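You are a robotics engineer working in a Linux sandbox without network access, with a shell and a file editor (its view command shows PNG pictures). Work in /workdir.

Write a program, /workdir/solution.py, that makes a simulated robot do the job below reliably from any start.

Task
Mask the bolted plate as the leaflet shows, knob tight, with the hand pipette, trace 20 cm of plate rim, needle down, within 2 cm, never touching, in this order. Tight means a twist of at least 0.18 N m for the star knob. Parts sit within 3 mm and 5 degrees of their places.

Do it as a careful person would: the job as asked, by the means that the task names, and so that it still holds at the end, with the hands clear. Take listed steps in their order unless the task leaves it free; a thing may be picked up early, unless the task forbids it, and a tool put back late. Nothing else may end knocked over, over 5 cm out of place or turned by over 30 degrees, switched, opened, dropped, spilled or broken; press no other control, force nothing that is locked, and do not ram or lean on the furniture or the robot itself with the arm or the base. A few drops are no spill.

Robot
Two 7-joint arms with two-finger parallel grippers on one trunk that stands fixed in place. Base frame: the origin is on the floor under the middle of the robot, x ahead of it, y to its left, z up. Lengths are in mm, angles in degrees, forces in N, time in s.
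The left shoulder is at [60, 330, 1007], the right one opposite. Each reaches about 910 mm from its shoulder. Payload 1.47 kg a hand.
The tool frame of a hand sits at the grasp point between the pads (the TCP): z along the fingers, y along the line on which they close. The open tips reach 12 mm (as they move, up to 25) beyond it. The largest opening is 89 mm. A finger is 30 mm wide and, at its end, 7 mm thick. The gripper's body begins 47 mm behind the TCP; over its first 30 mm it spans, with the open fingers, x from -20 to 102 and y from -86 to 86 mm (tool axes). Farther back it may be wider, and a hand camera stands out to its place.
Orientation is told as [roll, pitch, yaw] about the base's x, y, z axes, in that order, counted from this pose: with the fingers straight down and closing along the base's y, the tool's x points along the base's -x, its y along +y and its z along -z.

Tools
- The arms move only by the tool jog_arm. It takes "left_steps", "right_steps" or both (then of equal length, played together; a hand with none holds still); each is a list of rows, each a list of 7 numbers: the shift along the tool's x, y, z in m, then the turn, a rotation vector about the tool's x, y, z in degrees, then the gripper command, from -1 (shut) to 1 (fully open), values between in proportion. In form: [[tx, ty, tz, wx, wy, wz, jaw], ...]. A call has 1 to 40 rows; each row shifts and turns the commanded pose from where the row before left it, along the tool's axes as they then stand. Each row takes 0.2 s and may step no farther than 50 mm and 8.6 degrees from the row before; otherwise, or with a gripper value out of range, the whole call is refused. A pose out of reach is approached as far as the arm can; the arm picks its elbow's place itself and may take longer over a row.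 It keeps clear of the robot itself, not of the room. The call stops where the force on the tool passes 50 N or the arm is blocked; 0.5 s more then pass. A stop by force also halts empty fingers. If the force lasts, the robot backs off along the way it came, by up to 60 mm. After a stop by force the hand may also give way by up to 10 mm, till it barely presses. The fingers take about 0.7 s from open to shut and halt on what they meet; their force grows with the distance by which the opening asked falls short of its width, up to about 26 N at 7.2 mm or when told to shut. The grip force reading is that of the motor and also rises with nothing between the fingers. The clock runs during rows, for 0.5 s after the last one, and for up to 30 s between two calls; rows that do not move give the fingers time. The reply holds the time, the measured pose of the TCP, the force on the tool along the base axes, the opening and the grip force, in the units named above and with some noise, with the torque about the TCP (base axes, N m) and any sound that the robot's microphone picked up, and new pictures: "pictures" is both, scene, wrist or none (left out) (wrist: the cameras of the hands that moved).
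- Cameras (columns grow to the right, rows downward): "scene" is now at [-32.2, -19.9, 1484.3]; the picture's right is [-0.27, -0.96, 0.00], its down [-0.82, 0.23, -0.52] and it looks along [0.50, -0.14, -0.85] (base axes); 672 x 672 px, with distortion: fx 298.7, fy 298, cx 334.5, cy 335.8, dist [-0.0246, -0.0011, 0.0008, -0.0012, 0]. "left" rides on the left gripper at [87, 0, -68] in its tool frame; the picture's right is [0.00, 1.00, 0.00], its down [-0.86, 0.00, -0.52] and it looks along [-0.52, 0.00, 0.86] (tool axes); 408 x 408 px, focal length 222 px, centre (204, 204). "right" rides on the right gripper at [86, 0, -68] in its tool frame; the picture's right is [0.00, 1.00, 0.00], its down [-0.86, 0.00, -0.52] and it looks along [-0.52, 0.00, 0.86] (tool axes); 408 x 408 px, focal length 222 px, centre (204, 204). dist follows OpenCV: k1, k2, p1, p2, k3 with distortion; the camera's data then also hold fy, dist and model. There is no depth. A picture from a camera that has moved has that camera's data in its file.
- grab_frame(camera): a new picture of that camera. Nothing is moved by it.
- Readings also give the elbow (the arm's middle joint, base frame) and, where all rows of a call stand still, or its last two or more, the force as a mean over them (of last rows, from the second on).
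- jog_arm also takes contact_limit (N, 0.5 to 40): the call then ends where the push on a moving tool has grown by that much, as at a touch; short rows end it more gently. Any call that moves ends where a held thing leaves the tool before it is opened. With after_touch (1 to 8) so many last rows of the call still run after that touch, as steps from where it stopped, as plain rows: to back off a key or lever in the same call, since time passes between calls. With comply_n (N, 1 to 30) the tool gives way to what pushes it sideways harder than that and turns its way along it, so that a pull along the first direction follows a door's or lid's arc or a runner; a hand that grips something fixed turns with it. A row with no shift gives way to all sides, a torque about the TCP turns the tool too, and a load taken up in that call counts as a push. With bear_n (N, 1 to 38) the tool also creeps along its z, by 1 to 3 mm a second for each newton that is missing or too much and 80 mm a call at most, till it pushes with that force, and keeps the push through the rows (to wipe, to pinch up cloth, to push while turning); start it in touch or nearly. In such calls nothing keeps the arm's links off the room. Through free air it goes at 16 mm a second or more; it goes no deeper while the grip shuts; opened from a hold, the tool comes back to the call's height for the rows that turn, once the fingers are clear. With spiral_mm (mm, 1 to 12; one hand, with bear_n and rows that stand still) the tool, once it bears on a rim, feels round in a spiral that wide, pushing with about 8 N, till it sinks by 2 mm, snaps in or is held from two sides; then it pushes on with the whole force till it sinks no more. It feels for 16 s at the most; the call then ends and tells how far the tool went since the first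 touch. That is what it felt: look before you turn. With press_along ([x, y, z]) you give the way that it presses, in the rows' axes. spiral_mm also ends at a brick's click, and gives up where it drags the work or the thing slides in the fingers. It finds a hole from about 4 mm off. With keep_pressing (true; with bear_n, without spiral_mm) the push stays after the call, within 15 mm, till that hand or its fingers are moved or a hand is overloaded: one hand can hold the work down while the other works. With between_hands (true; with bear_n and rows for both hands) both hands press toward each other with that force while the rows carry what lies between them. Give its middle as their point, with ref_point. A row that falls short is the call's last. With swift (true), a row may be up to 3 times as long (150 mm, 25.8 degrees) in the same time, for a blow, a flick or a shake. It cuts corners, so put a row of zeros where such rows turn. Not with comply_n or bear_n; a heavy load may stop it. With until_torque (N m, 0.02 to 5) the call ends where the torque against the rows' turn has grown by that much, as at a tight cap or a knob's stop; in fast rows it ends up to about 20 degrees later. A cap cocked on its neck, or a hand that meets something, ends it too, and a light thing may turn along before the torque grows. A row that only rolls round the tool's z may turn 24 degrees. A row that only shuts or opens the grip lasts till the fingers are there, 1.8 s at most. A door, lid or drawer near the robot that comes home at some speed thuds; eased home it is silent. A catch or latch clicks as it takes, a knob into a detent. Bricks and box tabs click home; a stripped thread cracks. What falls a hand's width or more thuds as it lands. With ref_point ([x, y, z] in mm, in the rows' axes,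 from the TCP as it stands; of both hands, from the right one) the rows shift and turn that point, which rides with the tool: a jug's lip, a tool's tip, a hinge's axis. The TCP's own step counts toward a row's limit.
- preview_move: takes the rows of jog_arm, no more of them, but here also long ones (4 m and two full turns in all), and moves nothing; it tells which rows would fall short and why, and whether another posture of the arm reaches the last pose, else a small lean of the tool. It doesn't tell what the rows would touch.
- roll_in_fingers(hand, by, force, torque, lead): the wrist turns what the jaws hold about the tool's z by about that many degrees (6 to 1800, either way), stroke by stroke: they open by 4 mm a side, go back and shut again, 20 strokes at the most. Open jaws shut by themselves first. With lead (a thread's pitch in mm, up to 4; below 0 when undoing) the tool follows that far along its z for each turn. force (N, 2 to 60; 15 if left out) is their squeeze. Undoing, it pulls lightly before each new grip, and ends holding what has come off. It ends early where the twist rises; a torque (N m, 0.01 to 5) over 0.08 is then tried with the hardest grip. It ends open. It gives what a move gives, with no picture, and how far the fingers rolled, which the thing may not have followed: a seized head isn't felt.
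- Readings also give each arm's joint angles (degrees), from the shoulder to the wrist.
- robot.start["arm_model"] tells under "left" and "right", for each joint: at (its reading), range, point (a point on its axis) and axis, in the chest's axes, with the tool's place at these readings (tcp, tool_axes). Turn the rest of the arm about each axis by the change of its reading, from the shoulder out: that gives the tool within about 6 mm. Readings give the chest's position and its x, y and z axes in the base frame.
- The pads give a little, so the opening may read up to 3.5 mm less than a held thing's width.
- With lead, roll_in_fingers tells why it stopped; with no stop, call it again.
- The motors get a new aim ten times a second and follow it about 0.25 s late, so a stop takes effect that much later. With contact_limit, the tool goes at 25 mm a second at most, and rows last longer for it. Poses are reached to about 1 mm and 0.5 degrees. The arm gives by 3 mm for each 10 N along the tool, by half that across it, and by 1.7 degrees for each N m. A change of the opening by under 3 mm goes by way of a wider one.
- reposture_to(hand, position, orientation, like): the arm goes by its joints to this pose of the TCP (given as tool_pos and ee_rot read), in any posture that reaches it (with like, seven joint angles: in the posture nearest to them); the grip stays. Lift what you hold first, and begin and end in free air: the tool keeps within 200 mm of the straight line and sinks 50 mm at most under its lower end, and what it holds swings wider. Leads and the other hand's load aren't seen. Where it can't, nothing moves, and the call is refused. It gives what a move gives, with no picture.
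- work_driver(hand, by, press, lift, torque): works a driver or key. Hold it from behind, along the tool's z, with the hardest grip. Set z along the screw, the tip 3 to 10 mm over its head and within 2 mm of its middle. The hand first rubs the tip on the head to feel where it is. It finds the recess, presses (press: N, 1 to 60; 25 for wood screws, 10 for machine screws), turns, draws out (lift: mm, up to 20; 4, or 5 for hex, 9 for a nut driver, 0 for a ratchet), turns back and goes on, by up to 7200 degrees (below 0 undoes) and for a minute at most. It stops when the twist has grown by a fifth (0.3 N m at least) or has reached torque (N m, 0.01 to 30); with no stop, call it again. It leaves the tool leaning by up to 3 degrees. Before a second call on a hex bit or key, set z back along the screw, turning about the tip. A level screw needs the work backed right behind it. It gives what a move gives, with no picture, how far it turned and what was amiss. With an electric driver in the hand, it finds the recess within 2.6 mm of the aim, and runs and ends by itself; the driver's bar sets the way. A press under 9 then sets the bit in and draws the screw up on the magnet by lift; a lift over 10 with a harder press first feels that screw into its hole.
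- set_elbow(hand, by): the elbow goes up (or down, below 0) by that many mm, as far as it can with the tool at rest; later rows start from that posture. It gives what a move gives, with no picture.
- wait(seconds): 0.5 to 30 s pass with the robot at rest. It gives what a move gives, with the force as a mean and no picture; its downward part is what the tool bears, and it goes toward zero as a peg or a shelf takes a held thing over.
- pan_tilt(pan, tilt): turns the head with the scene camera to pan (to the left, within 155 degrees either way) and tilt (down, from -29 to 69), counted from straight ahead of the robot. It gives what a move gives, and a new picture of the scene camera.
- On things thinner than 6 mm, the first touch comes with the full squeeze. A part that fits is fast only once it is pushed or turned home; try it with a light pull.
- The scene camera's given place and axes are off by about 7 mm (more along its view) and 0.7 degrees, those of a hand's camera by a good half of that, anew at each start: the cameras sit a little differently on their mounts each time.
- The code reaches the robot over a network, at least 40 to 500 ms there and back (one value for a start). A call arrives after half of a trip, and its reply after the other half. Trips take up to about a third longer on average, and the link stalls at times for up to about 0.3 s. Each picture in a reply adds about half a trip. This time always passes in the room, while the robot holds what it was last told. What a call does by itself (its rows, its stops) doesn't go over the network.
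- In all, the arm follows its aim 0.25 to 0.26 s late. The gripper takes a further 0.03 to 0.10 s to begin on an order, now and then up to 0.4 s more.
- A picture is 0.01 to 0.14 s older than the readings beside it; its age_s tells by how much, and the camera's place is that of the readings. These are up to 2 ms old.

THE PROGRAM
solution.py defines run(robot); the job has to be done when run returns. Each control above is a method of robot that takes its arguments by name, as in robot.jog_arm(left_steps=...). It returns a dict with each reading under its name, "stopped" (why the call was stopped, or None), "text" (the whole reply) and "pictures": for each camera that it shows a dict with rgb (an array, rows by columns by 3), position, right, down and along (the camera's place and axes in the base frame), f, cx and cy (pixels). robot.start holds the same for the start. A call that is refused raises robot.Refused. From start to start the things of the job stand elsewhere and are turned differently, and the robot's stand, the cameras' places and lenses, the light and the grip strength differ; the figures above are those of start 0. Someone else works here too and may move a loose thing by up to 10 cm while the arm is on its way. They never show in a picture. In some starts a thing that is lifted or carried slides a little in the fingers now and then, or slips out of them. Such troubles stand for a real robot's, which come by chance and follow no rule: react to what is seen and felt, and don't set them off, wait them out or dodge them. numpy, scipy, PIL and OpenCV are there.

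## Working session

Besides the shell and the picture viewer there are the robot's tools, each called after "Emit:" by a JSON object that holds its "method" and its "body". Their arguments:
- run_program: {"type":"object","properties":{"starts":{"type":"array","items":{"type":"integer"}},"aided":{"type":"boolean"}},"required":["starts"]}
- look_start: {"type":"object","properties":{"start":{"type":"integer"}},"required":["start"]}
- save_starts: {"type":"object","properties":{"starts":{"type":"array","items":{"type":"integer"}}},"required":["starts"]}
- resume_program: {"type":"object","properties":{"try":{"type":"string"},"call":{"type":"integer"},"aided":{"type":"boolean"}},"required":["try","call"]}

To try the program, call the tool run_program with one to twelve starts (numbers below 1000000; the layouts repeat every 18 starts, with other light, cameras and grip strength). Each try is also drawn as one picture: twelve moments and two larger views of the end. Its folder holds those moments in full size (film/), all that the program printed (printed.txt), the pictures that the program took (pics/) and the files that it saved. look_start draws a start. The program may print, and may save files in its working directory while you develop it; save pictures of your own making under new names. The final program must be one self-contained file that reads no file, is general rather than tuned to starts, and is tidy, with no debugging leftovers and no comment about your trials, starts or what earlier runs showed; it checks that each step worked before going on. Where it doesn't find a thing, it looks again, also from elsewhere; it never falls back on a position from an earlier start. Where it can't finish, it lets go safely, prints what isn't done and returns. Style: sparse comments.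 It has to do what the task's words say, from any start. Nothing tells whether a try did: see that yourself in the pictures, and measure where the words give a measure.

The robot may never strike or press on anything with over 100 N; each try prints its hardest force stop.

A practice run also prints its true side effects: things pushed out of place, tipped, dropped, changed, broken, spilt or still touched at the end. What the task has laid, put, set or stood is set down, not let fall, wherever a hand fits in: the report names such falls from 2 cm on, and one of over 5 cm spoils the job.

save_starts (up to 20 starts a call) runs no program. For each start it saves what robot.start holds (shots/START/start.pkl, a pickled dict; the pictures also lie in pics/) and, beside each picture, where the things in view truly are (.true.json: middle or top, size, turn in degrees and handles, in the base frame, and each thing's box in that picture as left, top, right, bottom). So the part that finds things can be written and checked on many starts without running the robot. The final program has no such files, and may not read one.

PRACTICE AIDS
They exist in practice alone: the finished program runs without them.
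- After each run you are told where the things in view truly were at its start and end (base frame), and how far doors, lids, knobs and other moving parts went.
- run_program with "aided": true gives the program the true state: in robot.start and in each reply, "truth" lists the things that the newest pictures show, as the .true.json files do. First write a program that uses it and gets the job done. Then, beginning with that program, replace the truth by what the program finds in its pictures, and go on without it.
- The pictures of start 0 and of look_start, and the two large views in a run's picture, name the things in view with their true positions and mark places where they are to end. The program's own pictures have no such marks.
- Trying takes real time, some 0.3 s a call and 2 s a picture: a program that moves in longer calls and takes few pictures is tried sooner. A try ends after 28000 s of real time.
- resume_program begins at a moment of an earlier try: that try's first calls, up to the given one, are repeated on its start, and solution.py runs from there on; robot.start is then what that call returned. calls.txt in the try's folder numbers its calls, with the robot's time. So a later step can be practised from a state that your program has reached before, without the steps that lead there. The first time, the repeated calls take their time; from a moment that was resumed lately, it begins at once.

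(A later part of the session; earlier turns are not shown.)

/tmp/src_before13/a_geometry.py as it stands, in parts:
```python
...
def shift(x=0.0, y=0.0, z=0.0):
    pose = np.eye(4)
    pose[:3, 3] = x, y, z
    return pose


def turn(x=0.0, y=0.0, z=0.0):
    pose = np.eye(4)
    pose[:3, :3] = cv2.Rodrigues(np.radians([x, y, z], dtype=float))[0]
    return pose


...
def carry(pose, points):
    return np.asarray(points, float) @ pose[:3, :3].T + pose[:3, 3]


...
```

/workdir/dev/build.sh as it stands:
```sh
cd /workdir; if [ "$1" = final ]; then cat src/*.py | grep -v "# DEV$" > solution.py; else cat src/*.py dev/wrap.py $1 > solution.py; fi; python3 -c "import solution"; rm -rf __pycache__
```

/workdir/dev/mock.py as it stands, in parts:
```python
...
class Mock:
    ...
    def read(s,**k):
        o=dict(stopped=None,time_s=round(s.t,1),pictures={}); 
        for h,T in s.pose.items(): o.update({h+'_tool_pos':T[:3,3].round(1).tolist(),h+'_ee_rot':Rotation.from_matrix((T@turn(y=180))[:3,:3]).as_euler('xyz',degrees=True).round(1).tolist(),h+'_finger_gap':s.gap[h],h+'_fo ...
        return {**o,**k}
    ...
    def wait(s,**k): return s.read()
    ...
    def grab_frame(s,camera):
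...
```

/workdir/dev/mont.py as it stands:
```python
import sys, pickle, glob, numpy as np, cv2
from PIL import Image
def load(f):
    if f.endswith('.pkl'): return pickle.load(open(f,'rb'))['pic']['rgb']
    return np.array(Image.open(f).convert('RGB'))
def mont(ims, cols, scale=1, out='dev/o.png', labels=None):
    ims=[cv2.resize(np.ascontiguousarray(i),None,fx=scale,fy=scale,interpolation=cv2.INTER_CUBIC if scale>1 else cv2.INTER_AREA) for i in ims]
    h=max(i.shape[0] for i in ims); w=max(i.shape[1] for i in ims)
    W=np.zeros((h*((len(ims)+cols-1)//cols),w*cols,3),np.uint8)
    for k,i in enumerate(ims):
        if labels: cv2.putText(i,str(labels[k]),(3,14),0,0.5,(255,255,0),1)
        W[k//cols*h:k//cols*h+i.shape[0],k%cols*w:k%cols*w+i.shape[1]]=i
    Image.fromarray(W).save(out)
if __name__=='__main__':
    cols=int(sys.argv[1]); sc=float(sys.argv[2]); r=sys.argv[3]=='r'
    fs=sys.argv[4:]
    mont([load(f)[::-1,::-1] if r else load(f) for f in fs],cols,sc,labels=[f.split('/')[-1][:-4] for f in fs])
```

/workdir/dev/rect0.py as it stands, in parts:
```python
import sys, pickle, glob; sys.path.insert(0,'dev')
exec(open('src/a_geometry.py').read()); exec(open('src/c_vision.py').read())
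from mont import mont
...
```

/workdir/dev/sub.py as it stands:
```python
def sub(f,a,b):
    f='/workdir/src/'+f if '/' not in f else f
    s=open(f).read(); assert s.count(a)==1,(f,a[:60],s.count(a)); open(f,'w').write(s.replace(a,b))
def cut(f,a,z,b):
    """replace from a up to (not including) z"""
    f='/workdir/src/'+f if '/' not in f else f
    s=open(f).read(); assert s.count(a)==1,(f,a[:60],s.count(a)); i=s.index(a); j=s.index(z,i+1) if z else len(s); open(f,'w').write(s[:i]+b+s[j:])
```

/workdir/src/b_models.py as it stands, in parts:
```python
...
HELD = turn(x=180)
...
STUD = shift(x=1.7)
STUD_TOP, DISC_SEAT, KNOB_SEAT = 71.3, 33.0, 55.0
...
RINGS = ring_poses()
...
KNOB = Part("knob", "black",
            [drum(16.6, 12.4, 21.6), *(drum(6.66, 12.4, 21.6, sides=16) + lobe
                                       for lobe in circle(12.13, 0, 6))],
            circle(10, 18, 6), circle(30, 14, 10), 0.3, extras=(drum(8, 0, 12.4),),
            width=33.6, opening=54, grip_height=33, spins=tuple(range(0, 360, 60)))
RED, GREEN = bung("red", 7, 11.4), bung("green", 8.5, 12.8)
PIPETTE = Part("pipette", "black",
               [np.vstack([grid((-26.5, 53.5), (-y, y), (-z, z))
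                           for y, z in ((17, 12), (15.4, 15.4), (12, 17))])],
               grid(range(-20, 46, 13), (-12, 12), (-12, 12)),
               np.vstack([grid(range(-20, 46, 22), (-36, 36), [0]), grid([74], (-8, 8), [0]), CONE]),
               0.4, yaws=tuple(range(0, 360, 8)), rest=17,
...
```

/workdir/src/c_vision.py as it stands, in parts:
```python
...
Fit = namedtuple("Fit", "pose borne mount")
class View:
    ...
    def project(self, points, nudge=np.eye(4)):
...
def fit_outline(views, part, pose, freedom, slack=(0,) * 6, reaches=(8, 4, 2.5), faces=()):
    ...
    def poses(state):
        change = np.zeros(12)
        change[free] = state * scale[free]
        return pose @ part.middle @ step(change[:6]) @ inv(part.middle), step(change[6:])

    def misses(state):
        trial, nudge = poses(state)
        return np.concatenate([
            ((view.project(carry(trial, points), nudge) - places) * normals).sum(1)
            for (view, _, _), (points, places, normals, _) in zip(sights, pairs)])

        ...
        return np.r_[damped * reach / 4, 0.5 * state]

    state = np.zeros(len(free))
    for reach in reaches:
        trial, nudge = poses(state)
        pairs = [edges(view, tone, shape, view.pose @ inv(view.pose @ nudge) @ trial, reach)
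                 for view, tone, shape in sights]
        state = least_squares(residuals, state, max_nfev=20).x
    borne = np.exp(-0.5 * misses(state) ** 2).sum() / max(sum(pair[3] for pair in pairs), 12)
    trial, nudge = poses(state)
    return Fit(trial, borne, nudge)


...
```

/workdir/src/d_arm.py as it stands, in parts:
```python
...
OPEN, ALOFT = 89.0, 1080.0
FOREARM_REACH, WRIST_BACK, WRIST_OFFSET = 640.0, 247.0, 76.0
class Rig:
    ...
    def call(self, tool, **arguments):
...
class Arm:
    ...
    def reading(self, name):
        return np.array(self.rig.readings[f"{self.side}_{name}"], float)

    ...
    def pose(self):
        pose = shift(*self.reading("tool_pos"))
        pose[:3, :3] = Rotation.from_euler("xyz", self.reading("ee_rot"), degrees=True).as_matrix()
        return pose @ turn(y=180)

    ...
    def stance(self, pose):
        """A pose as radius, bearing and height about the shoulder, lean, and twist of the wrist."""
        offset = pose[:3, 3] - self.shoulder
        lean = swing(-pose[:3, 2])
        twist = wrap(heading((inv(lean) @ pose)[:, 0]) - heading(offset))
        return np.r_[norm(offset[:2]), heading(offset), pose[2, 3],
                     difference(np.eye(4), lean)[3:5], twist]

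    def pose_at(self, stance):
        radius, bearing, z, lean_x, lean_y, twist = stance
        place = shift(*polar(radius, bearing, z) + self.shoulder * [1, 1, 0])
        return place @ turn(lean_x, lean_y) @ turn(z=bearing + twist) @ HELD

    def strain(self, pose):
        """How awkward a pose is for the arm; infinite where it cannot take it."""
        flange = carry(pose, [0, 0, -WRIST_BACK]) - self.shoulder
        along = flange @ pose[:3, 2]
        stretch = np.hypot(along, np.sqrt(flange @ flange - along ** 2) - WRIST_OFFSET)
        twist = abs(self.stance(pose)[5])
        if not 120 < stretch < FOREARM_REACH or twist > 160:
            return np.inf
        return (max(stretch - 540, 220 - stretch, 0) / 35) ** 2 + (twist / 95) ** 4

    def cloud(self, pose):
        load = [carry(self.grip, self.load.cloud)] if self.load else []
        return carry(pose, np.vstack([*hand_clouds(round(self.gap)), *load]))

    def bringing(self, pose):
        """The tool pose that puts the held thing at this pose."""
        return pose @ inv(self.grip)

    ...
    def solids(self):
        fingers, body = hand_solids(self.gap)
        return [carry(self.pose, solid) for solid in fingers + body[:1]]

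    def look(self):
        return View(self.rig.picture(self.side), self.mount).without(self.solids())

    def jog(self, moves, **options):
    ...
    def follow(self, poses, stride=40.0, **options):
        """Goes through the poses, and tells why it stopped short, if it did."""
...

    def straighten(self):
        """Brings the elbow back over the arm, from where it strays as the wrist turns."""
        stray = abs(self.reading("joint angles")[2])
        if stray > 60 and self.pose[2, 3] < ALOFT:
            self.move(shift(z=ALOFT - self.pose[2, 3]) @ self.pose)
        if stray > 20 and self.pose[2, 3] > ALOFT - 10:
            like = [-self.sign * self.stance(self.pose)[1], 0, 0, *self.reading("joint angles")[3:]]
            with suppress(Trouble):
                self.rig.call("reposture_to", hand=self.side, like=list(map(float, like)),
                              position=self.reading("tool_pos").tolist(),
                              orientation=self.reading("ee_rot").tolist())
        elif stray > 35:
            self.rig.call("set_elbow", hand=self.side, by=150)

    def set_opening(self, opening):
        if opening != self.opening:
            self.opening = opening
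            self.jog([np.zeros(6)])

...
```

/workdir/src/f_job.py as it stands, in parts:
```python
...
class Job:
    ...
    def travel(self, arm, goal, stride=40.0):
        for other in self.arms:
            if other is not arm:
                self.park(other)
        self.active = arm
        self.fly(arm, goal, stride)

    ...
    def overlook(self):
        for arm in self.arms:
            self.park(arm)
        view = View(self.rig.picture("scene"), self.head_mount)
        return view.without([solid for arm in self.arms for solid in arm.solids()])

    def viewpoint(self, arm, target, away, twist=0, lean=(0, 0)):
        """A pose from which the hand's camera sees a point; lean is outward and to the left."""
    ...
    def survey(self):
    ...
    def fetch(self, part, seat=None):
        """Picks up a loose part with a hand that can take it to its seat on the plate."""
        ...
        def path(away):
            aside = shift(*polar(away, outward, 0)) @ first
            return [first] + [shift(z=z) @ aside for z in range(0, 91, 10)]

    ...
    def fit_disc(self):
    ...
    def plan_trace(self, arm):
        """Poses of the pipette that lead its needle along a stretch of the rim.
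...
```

View /workdir/dev/o.png

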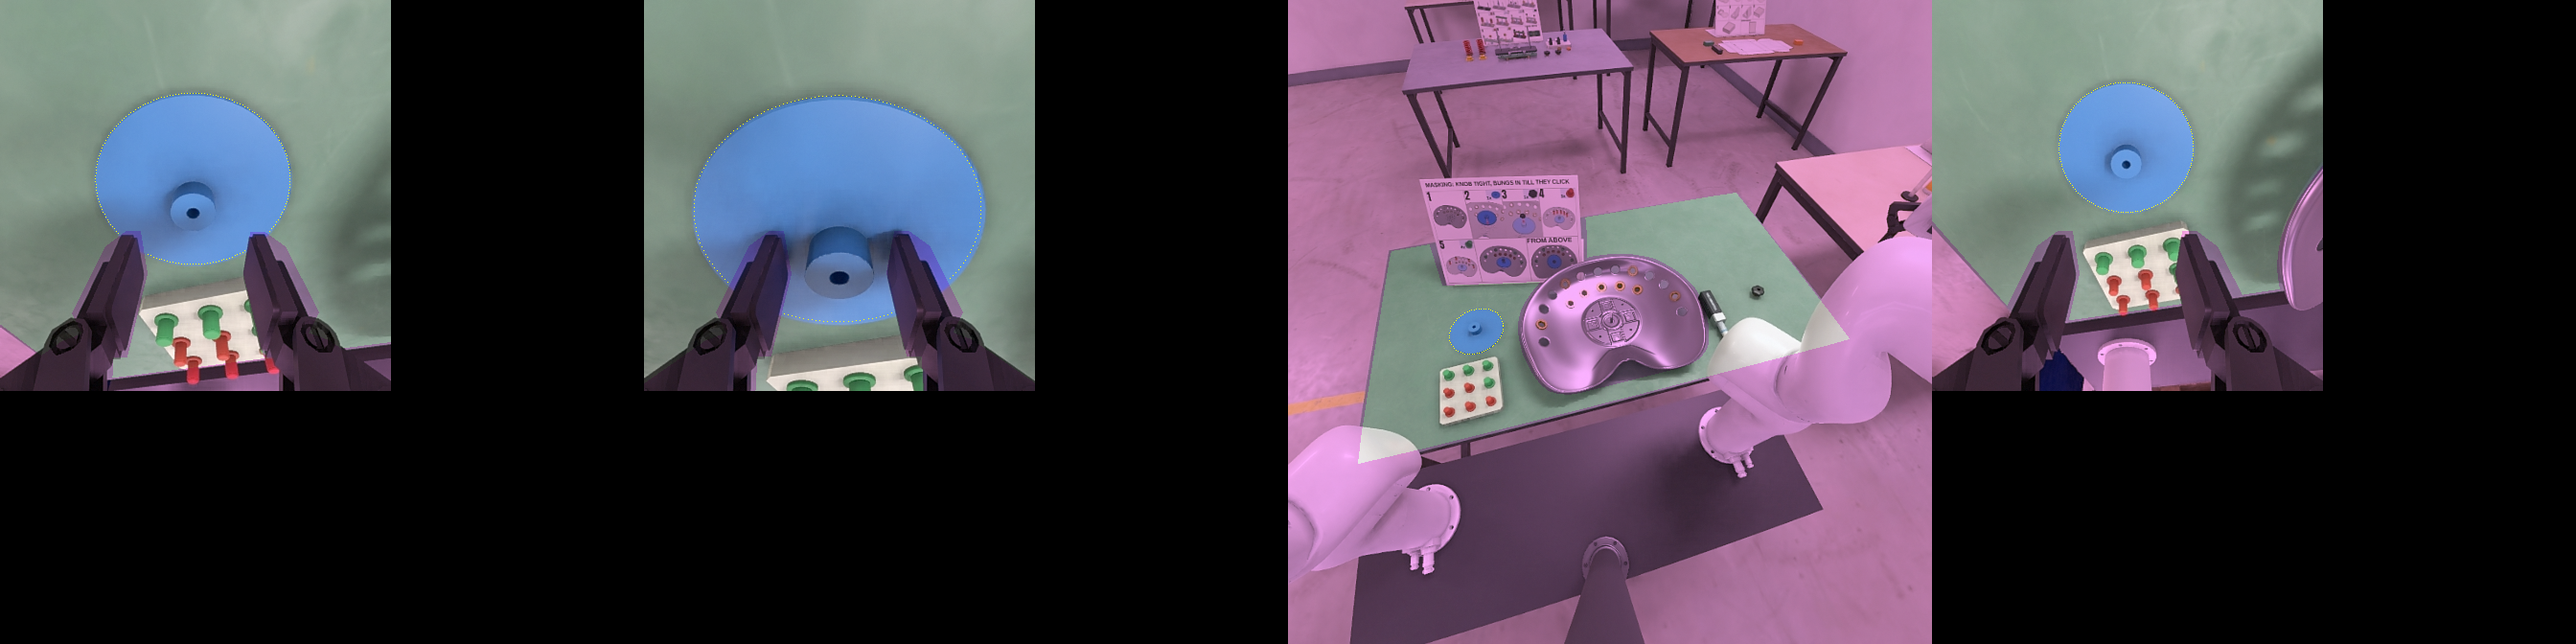

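```bash
cd /workdir && python3 - <<'EOF'
import sys; sys.path.insert(0,'dev')
from sub import *
sub('c_vision.py','''    borne = np.exp(-0.5 * misses(state) ** 2).sum() / max(sum(pair[3] for pair in pairs), 12)
    trial, nudge = poses(state)
    return Fit(trial, borne, nudge)''','''    trial, nudge = poses(state)
    size = np.ptp(views[0].project(carry(trial, part.solids[0])), axis=0).max()
    hits = np.exp(-0.5 * (misses(state) / np.clip(size / 120, 1, 2.5)) ** 2).sum()
    return Fit(trial, hits / max(sum(pair[3] for pair in pairs), 12), nudge)''')
cut('d_arm.py','    def strain(self','    def cloud(self','''    def stretch(self, pose):
        """The distance from the shoulder to the wrist."""
        flange = carry(pose, [0, 0, -WRIST_BACK]) - self.shoulder
        along = flange @ pose[:3, 2]
        return np.hypot(along, np.sqrt(flange @ flange - along ** 2) - WRIST_OFFSET)

    def strain(self, pose):
        """How awkward a pose is for the arm; infinite where it cannot take it."""
        stretch, (*_, lean_x, lean_y, twist) = self.stretch(pose), self.stance(pose)
        if not 120 < stretch < FOREARM_REACH or abs(twist) > 148:
            return np.inf
        cramped = 220 + 1.5 * np.hypot(lean_x, lean_y)
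        return (max(stretch - 540, cramped - stretch, 0) / 35) ** 2 + (twist / 95) ** 4

''')
cut('d_arm.py','    def straighten(self','    def set_opening','''    def straighten(self):
        """Brings the elbow back over the arm, from where it strays, and unwinds the wrist."""
        rolls = abs(self.reading("joint angles")[::2])
        radius, bearing, z, _, _, twist = self.stance(self.pose)
        tangled = rolls[1] > 60 or rolls.max() > 168 or abs(twist) > 152
        if tangled and z < ALOFT:
            self.follow([shift(z=ALOFT - z) @ self.pose])
        if tangled or (rolls[1] > 20 and z > ALOFT - 10):
            goal = self.pose_at((np.clip(radius, 350, 500), bearing, ALOFT, 0, 0, 0))
            angles = Rotation.from_matrix((goal @ turn(y=180))[:3, :3]).as_euler("xyz", degrees=True)
            with suppress(Trouble):
                self.rig.call("reposture_to", hand=self.side, position=goal[:3, 3].tolist(),
                              orientation=angles.tolist(),
                              like=[float(-self.sign * bearing), 0, 0, 110, 0, 75, 0])
        elif rolls[1] > 35:
            self.rig.call("set_elbow", hand=self.side, by=150)

''')
EOF
cat > dev/p2.py <<'EOF'
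exec(open('/workdir/dev/mock.py').read().split("if __name__")[0])
def note(*a): print(*a)
for st in (1,3,4,7,9,15):
    m=Mock(st); job=Job(m); job.bench.plate=m.plate; job.bench.leaflet=m.leaf
    for arm in job.arms[1:]:
        arm.plate=m.plate; arm.load=PIPETTE; job.rig.readings[arm.side+'_finger_gap']=34
        for lean in (0,-22,22):
            arm.grip=inv(turn(x=lean)@shift(z=12)@HELD); P=job.plan_trace(arm)
            print('    ',st,lean,[ (round(arm.stretch(arm.bringing(p))),round(arm.stance(arm.bringing(p))[5])) for p in (P[0],P[len(P)//2],P[-1])])
EOF
python3 dev/p2.py | sed 's/array//g' | paste - - | cut -c1-190
```

```text
trace 1.0289696220718314 [([ 584.7, -249.1,  840.9]), ([545.5,  22.7, 833.5])] [58, 115]	     1 0 [(339, 51), (407, 57), (534, 80)]
trace 0.4698737157161037 [([ 591. , -214.8,  844.5]), ([517.6,  50.9, 829.4])] [82, 141]	     1 -22 [(343, 49), (402, 53), (531, 81)]
trace 2.2393121930002726 [([ 539.1, -330.1,  832.4]), ([586.9, -59.5, 841.7])] [32, 89]	     1 22 [(314, 55), (488, 80), (550, 85)]
trace 1.1252063041324012 [([ 659.6, -307.1,  828.6]), ([742.1, -52. , 846.2])] [21, 80]	     3 0 [(331, 19), (496, 51), (563, 58)]
trace 0.15283490325084012 [([ 675.2, -294.2,  830.4]), ([740. , -26.7, 843.6])] [42, 100]	     3 -22 [(347, 17), (492, 48), (555, 55)]
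trace 3.915680699447469 [([ 642.5, -318.5,  827. ]), ([742.4, -68.4, 847.6])] [0, 63]	     3 22 [(315, 21), (503, 55), (582, 64)]
trace 4.507152372976624 [([ 558.6, -507.1,  828.6]), ([ 641.1, -252. ,  846.2])] [21, 80]	     4 0 [(304, 41), (464, 69), (489, 73)]
trace 1.0401430172859838 [([ 640. , -364.8,  844.5]), ([566.6, -99.1, 829.4])] [67, 126]	     4 -22 [(381, 49), (404, 54), (499, 81)]
trace 6.994096553639913 [([ 588.1, -480.1,  832.4]), ([ 635.9, -209.5,  841.7])] [2, 59]	     4 22 [(321, 41), (449, 65), (478, 71)]
trace 0.6095054889076128 [([ 562.3, -299.3,  836.4]), ([575.4, -25.4, 838.7])] [58, 114]	     7 0 [(335, 55), (462, 73), (554, 85)]
trace 0.4702799248135515 [([ 591. , -214.8,  844.5]), ([517.6,  50.9, 829.4])] [82, 141]	     7 -22 [(343, 49), (402, 53), (531, 81)]
trace 1.5677363963289048 [([ 551.5, -315.1,  834.5]), ([582.1, -42.3, 840.1])] [38, 94]	     7 22 [(341, 59), (493, 80), (569, 89)]
trace 9.446594240764101 [([571.5, -17. , 838. ]), ([327.9,  83.8, 820.2])] [57, 133]	     9 0 [(336, 26), (394, 53), (429, 78)]
trace 2.789198099089598 [([584.7, -50.9, 840.9]), ([370.3,  92. , 822.2])] [77, 156]	     9 -22 [(333, 27), (404, 52), (472, 81)]
trace 22.998317662066523 [([ 265.5, -360.6,  813.2]), ([ 532.3, -337.3,  831.4])] [40, 104]	     9 22 [(226, 73), (414, 99), (623, 128)]
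trace 6.96930661192127 [([ 584.7, -249.1,  840.9]), ([545.5,  22.7, 833.5])] [43, 100]	     15 0 [(287, 35), (350, 42), (464, 65)]
trace 2.9117204259268727 [([571.5, -17. , 838. ]), ([327.9,  83.8, 820.2])] [87, 163]	     15 -22 [(351, 34), (428, 61), (466, 86)]
trace 13.060778970239536 [([ 592.1, -198. ,  846.2]), ([509.6,  57.1, 828.6])] [25, 84]	     15 22 [(301, 34), (353, 38), (464, 66)]
```

```bash
cd /workdir && cat > dev/x1.py <<'EOF'

def _run(robot):
    job = Job(robot); job.survey(); rng = np.random.default_rng(int(robot.start['left_tool_pos'][0]))
    def spill(part, share, place):
        arm = job.fetch(part, place); a = arm.pose
        goal = arm.plate @ place @ shift(z=80) @ inv(arm.grip) if place is not None else arm.plate @ shift(100, -100, 150) @ HELD
        s0, s1 = arm.stance(a), arm.stance(goal); s = s0 + (s1 - s0) * share; s[3:] = s0[3:]
        s[2] = max(s0[2] + 25 + 40 * share, 880 * (share > .3)); job.travel(arm, arm.pose_at(s))
        arm.load = None; arm.opening = 60; arm.jog([[2, 0, 0, 0, 0, 0]] * 5); robot.wait(seconds=2)
        at = arm.pose[:3, 3]; name = part.name.split()[-1]
        robot.grab_frame(camera='scene'); t0 = robot.truth
        job.travel(arm, job.viewpoint(arm, at * [1, 1, 0] + [0, 0, 750], 170)); arm.look()
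        ts = [t for t in (robot.truth + t0) if name in t['name'] and (name != 'bung' or (t['size'][0] < 24.5) == (part is RED) or True) and all(norm(t['centre'] - c) > 4 for c in known)]
        if not ts: note('DROP', part.name, at, 'lost'); return
        t = min(ts, key=lambda t: norm(t['centre'] - at)); known.append(np.array(t['centre']))
        note('DROP', part.name, at, t['centre'], 'tilt', t['tilt'], 'yaw', t['yaw'])
        for twist in (-100, 0, 100):
            p = job.viewpoint(arm, t['centre'] + rng.normal(size=3) * 5, 70, twist)
            if p is not None: job.travel(arm, p); arm.look()
        note('END')
        job.bench.fitted.append((part, shift(*t['centre'])))
    robot.grab_frame(camera='scene'); known = [np.array(t['centre']) for t in robot.truth if 'bung' in t['name']]
    job.fit_disc()
    spill(KNOB, rng.choice([.1, .8, .9]), STUD @ shift(z=KNOB_SEAT))
    for n, share in enumerate((0, .9, .1, .7, .25, 0, 1, .2, .6)):
        try: spill(RED if n < 5 else GREEN, share, RINGS[n])
        except Trouble as e: note('AGAIN', e)
    spill(PIPETTE, rng.choice([.1, .6, 1]), None)
    job.overlook()
EOF
bash dev/build.sh dev/x1.py
```

```text
(no output)
```

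Emit:
{"method": "run_program", "body": {"starts": [22,32,18], "aided": true}}

```text
start 22: the program ran to its end; ended at 505 s after 259 calls; force stops 0; side effects: none; picture: runs/014_start22/film.png
truly, at the start (base frame, mm): masking disc middle [615.0, 48.0, 751.0], turned -74.0 degrees; masking bung middle [329.0, 76.0, 762.0], turned -102.0 degrees; masking bung middle [319.0, 29.0, 762.0], turned -102.0 degrees; masking bung middle [309.0, -18.0, 762.0], turned -102.0 degrees; masking bung middle [376.0, 66.0, 762.0], turned -102.0 degrees; masking bung middle [366.0, 19.0, 762.0], turned -102.0 degrees; masking bung middle [356.0, -28.0, 762.0], turned -102.0 degrees; masking bung middle [423.0, 55.0, 762.0], turned -102.0 degrees; masking bung middle [413.0, 9.0, 762.0], turned -102.0 degrees; masking bung middle [402.0, -38.0, 762.0], turned -102.0 degrees; hand pipette middle [555.0, -652.0, 757.0], turned -72.0 degrees; bolted seat plate middle [463.0, -300.0, 791.0], turned -90.0 degrees; leaflet middle [738.0, -329.0, 873.0], turned -110.0 degrees; plug rack middle [366.0, 19.0, 748.0], turned -102.0 degrees
truly, at the end (base frame, mm): masking disc middle [465.0, -301.0, 784.0], turned -106.0 degrees; star knob middle [484.0, -395.0, 784.0], turned 136.0 degrees; masking bung middle [366.0, 46.0, 772.0], turned -117.0 degrees; masking bung middle [428.0, -267.0, 788.0], turned 117.0 degrees; masking bung middle [413.0, -220.0, 781.0], turned 161.0 degrees; masking bung middle [374.0, 65.0, 762.0], turned -103.0 degrees; masking bung middle [493.0, 13.0, 750.0], turned 142.0 degrees; masking bung middle [477.0, -261.0, 793.0], turned -147.0 degrees; masking bung middle [447.0, -17.0, 751.0], turned 101.0 degrees;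 masking bung middle [547.0, -312.0, 782.0], turned -179.0 degrees; masking bung middle [400.0, -39.0, 762.0], turned -103.0 degrees; hand pipette middle [585.0, -562.0, 757.0], turned -93.0 degrees; bolted seat plate middle [463.0, -300.0, 791.0], turned -90.0 degrees
cpu 88 sim 504.9 pics 90

start 32: the program ran to its end; ended at 631 s after 260 calls; force stops 0; side effects: mask plug on the floor; picture: runs/014_start32/film.png
truly, at the start (base frame, mm): masking disc middle [507.0, 192.0, 751.0], turned -85.0 degrees; star knob middle [418.0, -589.0, 752.0], turned -117.0 degrees; masking bung middle [284.0, 254.0, 762.0], turned -95.0 degrees; masking bung middle [279.0, 206.0, 762.0], turned -95.0 degrees; masking bung middle [275.0, 158.0, 762.0], turned -95.0 degrees; masking bung middle [332.0, 250.0, 762.0], turned -95.0 degrees; masking bung middle [327.0, 202.0, 762.0], turned -95.0 degrees; masking bung middle [323.0, 154.0, 762.0], turned -95.0 degrees; masking bung middle [379.0, 245.0, 762.0], turned -95.0 degrees; masking bung middle [375.0, 197.0, 762.0], turned -95.0 degrees; masking bung middle [371.0, 150.0, 762.0], turned -95.0 degrees; hand pipette middle [338.0, -466.0, 757.0], turned -97.0 degrees; bolted seat plate middle [413.0, -150.0, 791.0], turned -90.0 degrees; leaflet middle [737.0, -14.0, 873.0], turned -86.0 degrees; plug rack middle [327.0, 202.0, 748.0], turned -95.0 degrees
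truly, at the end (base frame, mm): masking disc middle [415.0, -151.0, 784.0], turned -101.0 degrees; star knob middle [296.0, -537.0, 751.0], turned -35.0 degrees; masking bung middle [387.0, 139.0, 772.0], turned -89.0 degrees; masking bung middle [415.0, 253.0, 10.0], turned 163.0 degrees; masking bung middle [448.0, -109.0, 788.0], turned 6.0 degrees; masking bung middle [332.0, 248.0, 762.0], turned -97.0 degrees; masking bung middle [400.0, -75.0, 784.0], turned 144.0 degrees; masking bung middle [437.0, -175.0, 789.0], turned -132.0 degrees; masking bung middle [478.0, -84.0, 783.0], turned 133.0 degrees; masking bung middle [446.0, 270.0, 752.0], turned 84.0 degrees; masking bung middle [369.0, 147.0, 762.0], turned -96.0 degrees; hand pipette middle [353.0, -452.0, 762.0], turned -94.0 degrees; bolted seat plate middle [413.0, -150.0, 791.0], turned -90.0 degrees
cpu 100 sim 630.0 pics 87

start 18: the program ran to its end; ended at 155 s after 50 calls; force stops 0; side effects: mask disc is still touched; picture: runs/014_start18/film.png
truly, at the start (base frame, mm): masking disc middle [495.0, 219.0, 751.0], turned -85.0 degrees; star knob middle [416.0, -610.0, 752.0], turned -111.0 degrees; masking bung middle [270.0, 282.0, 762.0], turned -89.0 degrees; masking bung middle [271.0, 234.0, 762.0], turned -89.0 degrees; masking bung middle [272.0, 186.0, 762.0], turned -89.0 degrees; masking bung middle [318.0, 283.0, 762.0], turned -89.0 degrees; masking bung middle [319.0, 235.0, 762.0], turned -89.0 degrees; masking bung middle [320.0, 187.0, 762.0], turned -89.0 degrees; masking bung middle [366.0, 285.0, 762.0], turned -89.0 degrees; masking bung middle [367.0, 237.0, 762.0], turned -89.0 degrees; masking bung middle [368.0, 189.0, 762.0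], turned -89.0 degrees; hand pipette middle [343.0, -444.0, 757.0], turned -90.0 degrees; bolted seat plate middle [413.0, -150.0, 791.0], turned -90.0 degrees; plug rack middle [319.0, 235.0, 748.0], turned -89.0 degrees; leaflet middle [732.0, 76.0, 873.0], turned -102.0 degrees
truly, at the end (base frame, mm): masking disc middle [413.0, -148.0, 835.0], turned -102.0 degrees; star knob middle [416.0, -610.0, 752.0], turned -111.0 degrees; masking bung middle [270.0, 282.0, 762.0], turned -89.0 degrees; masking bung middle [271.0, 234.0, 762.0], turned -89.0 degrees; masking bung middle [272.0, 186.0, 762.0], turned -89.0 degrees; masking bung middle [318.0, 283.0, 762.0], turned -89.0 degrees; masking bung middle [319.0, 235.0, 762.0], turned -89.0 degrees; masking bung middle [320.0, 187.0, 762.0], turned -89.0 degrees; masking bung middle [366.0, 285.0, 762.0], turned -89.0 degrees; masking bung middle [367.0, 237.0, 762.0], turned -89.0 degrees; masking bung middle [368.0, 189.0, 762.0], turned -89.0 degrees; hand pipette middle [343.0, -444.0, 757.0], turned -90.0 degrees; bolted seat plate middle [413.0, -150.0, 791.0], turned -90.0 degrees; leaflet middle [732.0, 76.0, 873.0], turned -102.0 degrees; plug rack middle [319.0, 235.0, 748.0], turned -89.0 degrees
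TROUBLE the disc did not go down the stud
cpu 35 sim 154.6 pics 15
```

```bash
cd /workdir && grep -h -E "DROP|AGAIN" runs/014_start{22,32}/log.txt | cut -c1-130; grep -v PIC runs/014_start18/log.txt | grep -A30 "plan disc" | sed -E "s/q \[[^]]*\]//" | cut -c1-230; grep calib runs/014_start18/log.txt; head -4 runs/014_start22/log.txt | cut -c1-50,180-
```

```text
[21] DROP knob [ 475.8 -380.8  881.5] [484.0, -395.0, 784.0] tilt 168 yaw 136.0
[28] DROP red bung [333.6  84.5 863.2] lost
[32] DROP red bung [ 527.2 -220.2  899.4] [490.0, -257.0, 788.0] tilt 104 yaw 118.0
[39] DROP red bung [373.5  54.9 868.4] [368.0, 47.0, 772.0] tilt 0 yaw -117.0
[46] DROP red bung [ 470.4 -137.8  892.6] [413.0, -220.0, 781.0] tilt 98 yaw 161.0
[53] DROP red bung [438.7 -53.8 872.7] [483.0, 21.0, 750.0] tilt 104 yaw 151.0
[60] DROP green bung [429.4  61.5 863.4] lost
[64] DROP green bung [ 536.1 -360.   904.6] [547.0, -312.0, 782.0] tilt 107 yaw -179.0
[71] DROP green bung [447.7  16.5 871.2] [447.0, -16.0, 752.0] tilt 104 yaw 109.0
[78] DROP green bung [ 478.2 -251.7  889.4] [477.0, -261.0, 793.0] tilt 0 yaw -147.0
[86] DROP pipette [ 598.8 -482.7  879.4] [585.0, -562.0, 757.0] tilt 90 yaw -93.0
[21] DROP knob [ 451.7 -551.5  855. ] [296.0, -537.0, 751.0] tilt 180 yaw -35.0
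[28] DROP red bung [283.5 214.4 864.9] lost
[32] DROP red bung [474.3 -73.8 900.1] [448.0, -109.0, 788.0] tilt 104 yaw 6.0
[39] DROP red bung [321.6 181.9 866.7] [415.0, 253.0, 10.0] tilt 104 yaw 163.0
[43] DROP red bung [449.   18.1 891. ] [400.0, -75.0, 784.0] tilt 130 yaw 144.0
[50] DROP red bung [389.7 150.2 873.7] [388.0, 141.0, 772.0] tilt 1 yaw -88.0
[57] DROP green bung [380.5 204.6 865.4] lost
[61] DROP green bung [ 485.6 -210.   903.7] [437.0, -175.0, 789.0] tilt 103 yaw -132.0
[68] DROP green bung [395.3 162.3 871. ] [446.0, 270.0, 752.0] tilt 104 yaw 84.0
[75] DROP green bung [489.1 -97.8 886.4] [478.0, -84.0, 783.0] tilt 89 yaw 133.0
[83] DROP pipette [ 413.1 -462.5  853.1] [353.0, -452.0, 762.0] tilt 90 yaw -94.0
[12] plan disc left 3.5 [501.7 218.6 739.3] [455.5 -14.1 769.3   0.    0.   -0.9]
jog_arm r 29  t 93.5 [221.2, -675.3, 1078.0] [-0.3, 0.0, 114.8] F [0.2, 0.4, 1.2] gap 89.0   
reposture_to l 0 {'position': [221.40000000000003, 673.3, 1080.0], 'orientation': [2.5444437451708134e-14, 0.0, -115.17379784444067], 'like': [-64.82620215555936, 0, 0, 110, 0, 75, 0]} t 95.7 [221.4, 673.2, 1079.6] [0.0, 0.0, -115
jog_arm l 20  t 100.8 [503.2, 218.5, 824.6] [0.0, -0.1, 165.0] F [0.3, 0.7, 0.2] gap 53.8   
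[13]   seen disc [496.3 219.3 750.3] err [ 1.3  0.3 -0.7] 0.0
jog_arm l 2  t 112.1 [495.4, 220.4, 814.5] [0.1, -0.1, 165.1] F [-0.3, -0.3, 0.6] gap 53.8   
jog_arm l 10 {'contact_limit': 6} t 114.7 [496.2, 219.2, 769.2] [0.1, -0.1, 165.1] F [0.0, 0.6, 0.2] gap 53.8   
[14]   close disc [496.4 219.5 750.3] err [ 1.4  0.5 -0.7] 75.7 0.2 -0.4
jog_arm l 1  t 116.0 [496.4, 219.2, 769.6] [0.0, 0.0, 165.1] F [-0.5, -0.1, -0.1] gap 30.6   
jog_arm l 7  t 118.1 [496.1, 219.2, 823.8] [0.0, 0.0, 165.1] F [-0.4, -0.1, -1.1] gap 30.6   
set_elbow l 0 {'by': 150} t 119.7 [496.0, 219.0, 823.4] [0.0, 0.0, 165.1] F [0.5, -0.1, 0.1] gap 30.6   
jog_arm l 15  t 123.8 [415.4, -148.5, 880.0] [-0.1, 0.2, 149.8] F [-0.2, -0.7, -0.9] gap 30.6   
[15]   gauge [-0.7 -1.7 -0.7] 0.68 gap 30.6 true [-1.7 -0.3 -4.1] tilt 0 vs 0.2
jog_arm l 7 {'contact_limit': 10} t 127.7 [415.6, -149.1, 851.6] [-0.1, 0.2, 149.7] F [0.8, -0.6, -1.1] gap 30.6   
jog_arm l 2 {'contact_limit': 10} t 128.6 [415.5, -149.0, 848.1] [0.0, -0.3, 149.7] F [0.0, -0.3, -1.1] gap 30.6   
jog_arm l 1 {'contact_limit': 10} t 129.3 [416.1, -149.3, 844.1] [-0.1, 0.1, 149.7] F [0.5, -0.2, -0.7] gap 30.6   
[15]   lined [ 0.4 -0.1]
jog_arm l 31 {'contact_limit': 5} t 135.4 [416.5, -150.2, 806.9] [0.0, 0.1, 149.7] F [-0.3, -2.0, 0.7] gap 30.6   stopped in row 28 (left hand): the force on the tool changed by as much as was asked; the commanded pose now lies on
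[15]   press 5 [ 1.2 -0.8  4.6] [] [ 0.8  1.9 -0.7]
jog_arm l 3 {'bear_n': 8, 'spiral_mm': 5} t 152.6 [416.2, -151.6, 805.8] [-0.5, -0.3, 149.6] F [-0.3, 3.3, 7.7] gap 30.6   
[15]   feel [ 1.5 -1.9  3.5] []
jog_arm l 7  t 154.6 [414.5, -148.8, 856.9] [0.1, -0.5, 149.7] F [-1.1, 0.3, -1.1] gap 30.6   
[6] calib left 0.93 [ 414.3 -149.   739.4] -0.28 [ 1.1 -3.1 10.5  0.2  0.   0.6]
[11] calib right 0.95 [ 414.3 -149.6  739.3] -0.24 [ 0.6  2.5  3.6 -0.5  0.4 -0.1]
jog_arm l 35  t 7.7 [220.3, 675.1, 1080.1] [0.2, -
jog_arm r 2  t 8.7 [504.9, -324.8, 1080.4] [0.0, -
reposture_to r 0 {'position': [505.7, -324.1, 10800, 0, 75, 0]} t 12.6 [505.6, -324.1, 1079.6] [0.0, 0.1, -179.1] F [-0.6, -0.2, 0.4] gap 89.0 q [-4, -6, 5, 106, 0, 81, 0]  
jog_arm r 16  t 16.4 [219.6, -674.2, 1080.8] [0.0,
```

```bash
cd /workdir && python3 dev/mont.py 4 0.8 n runs/014_start22/v_0{20,21,33,40,65,87}_*.pkl runs/014_start32/v_0{45,84}_*.pkl
```

```text
(no output)
```

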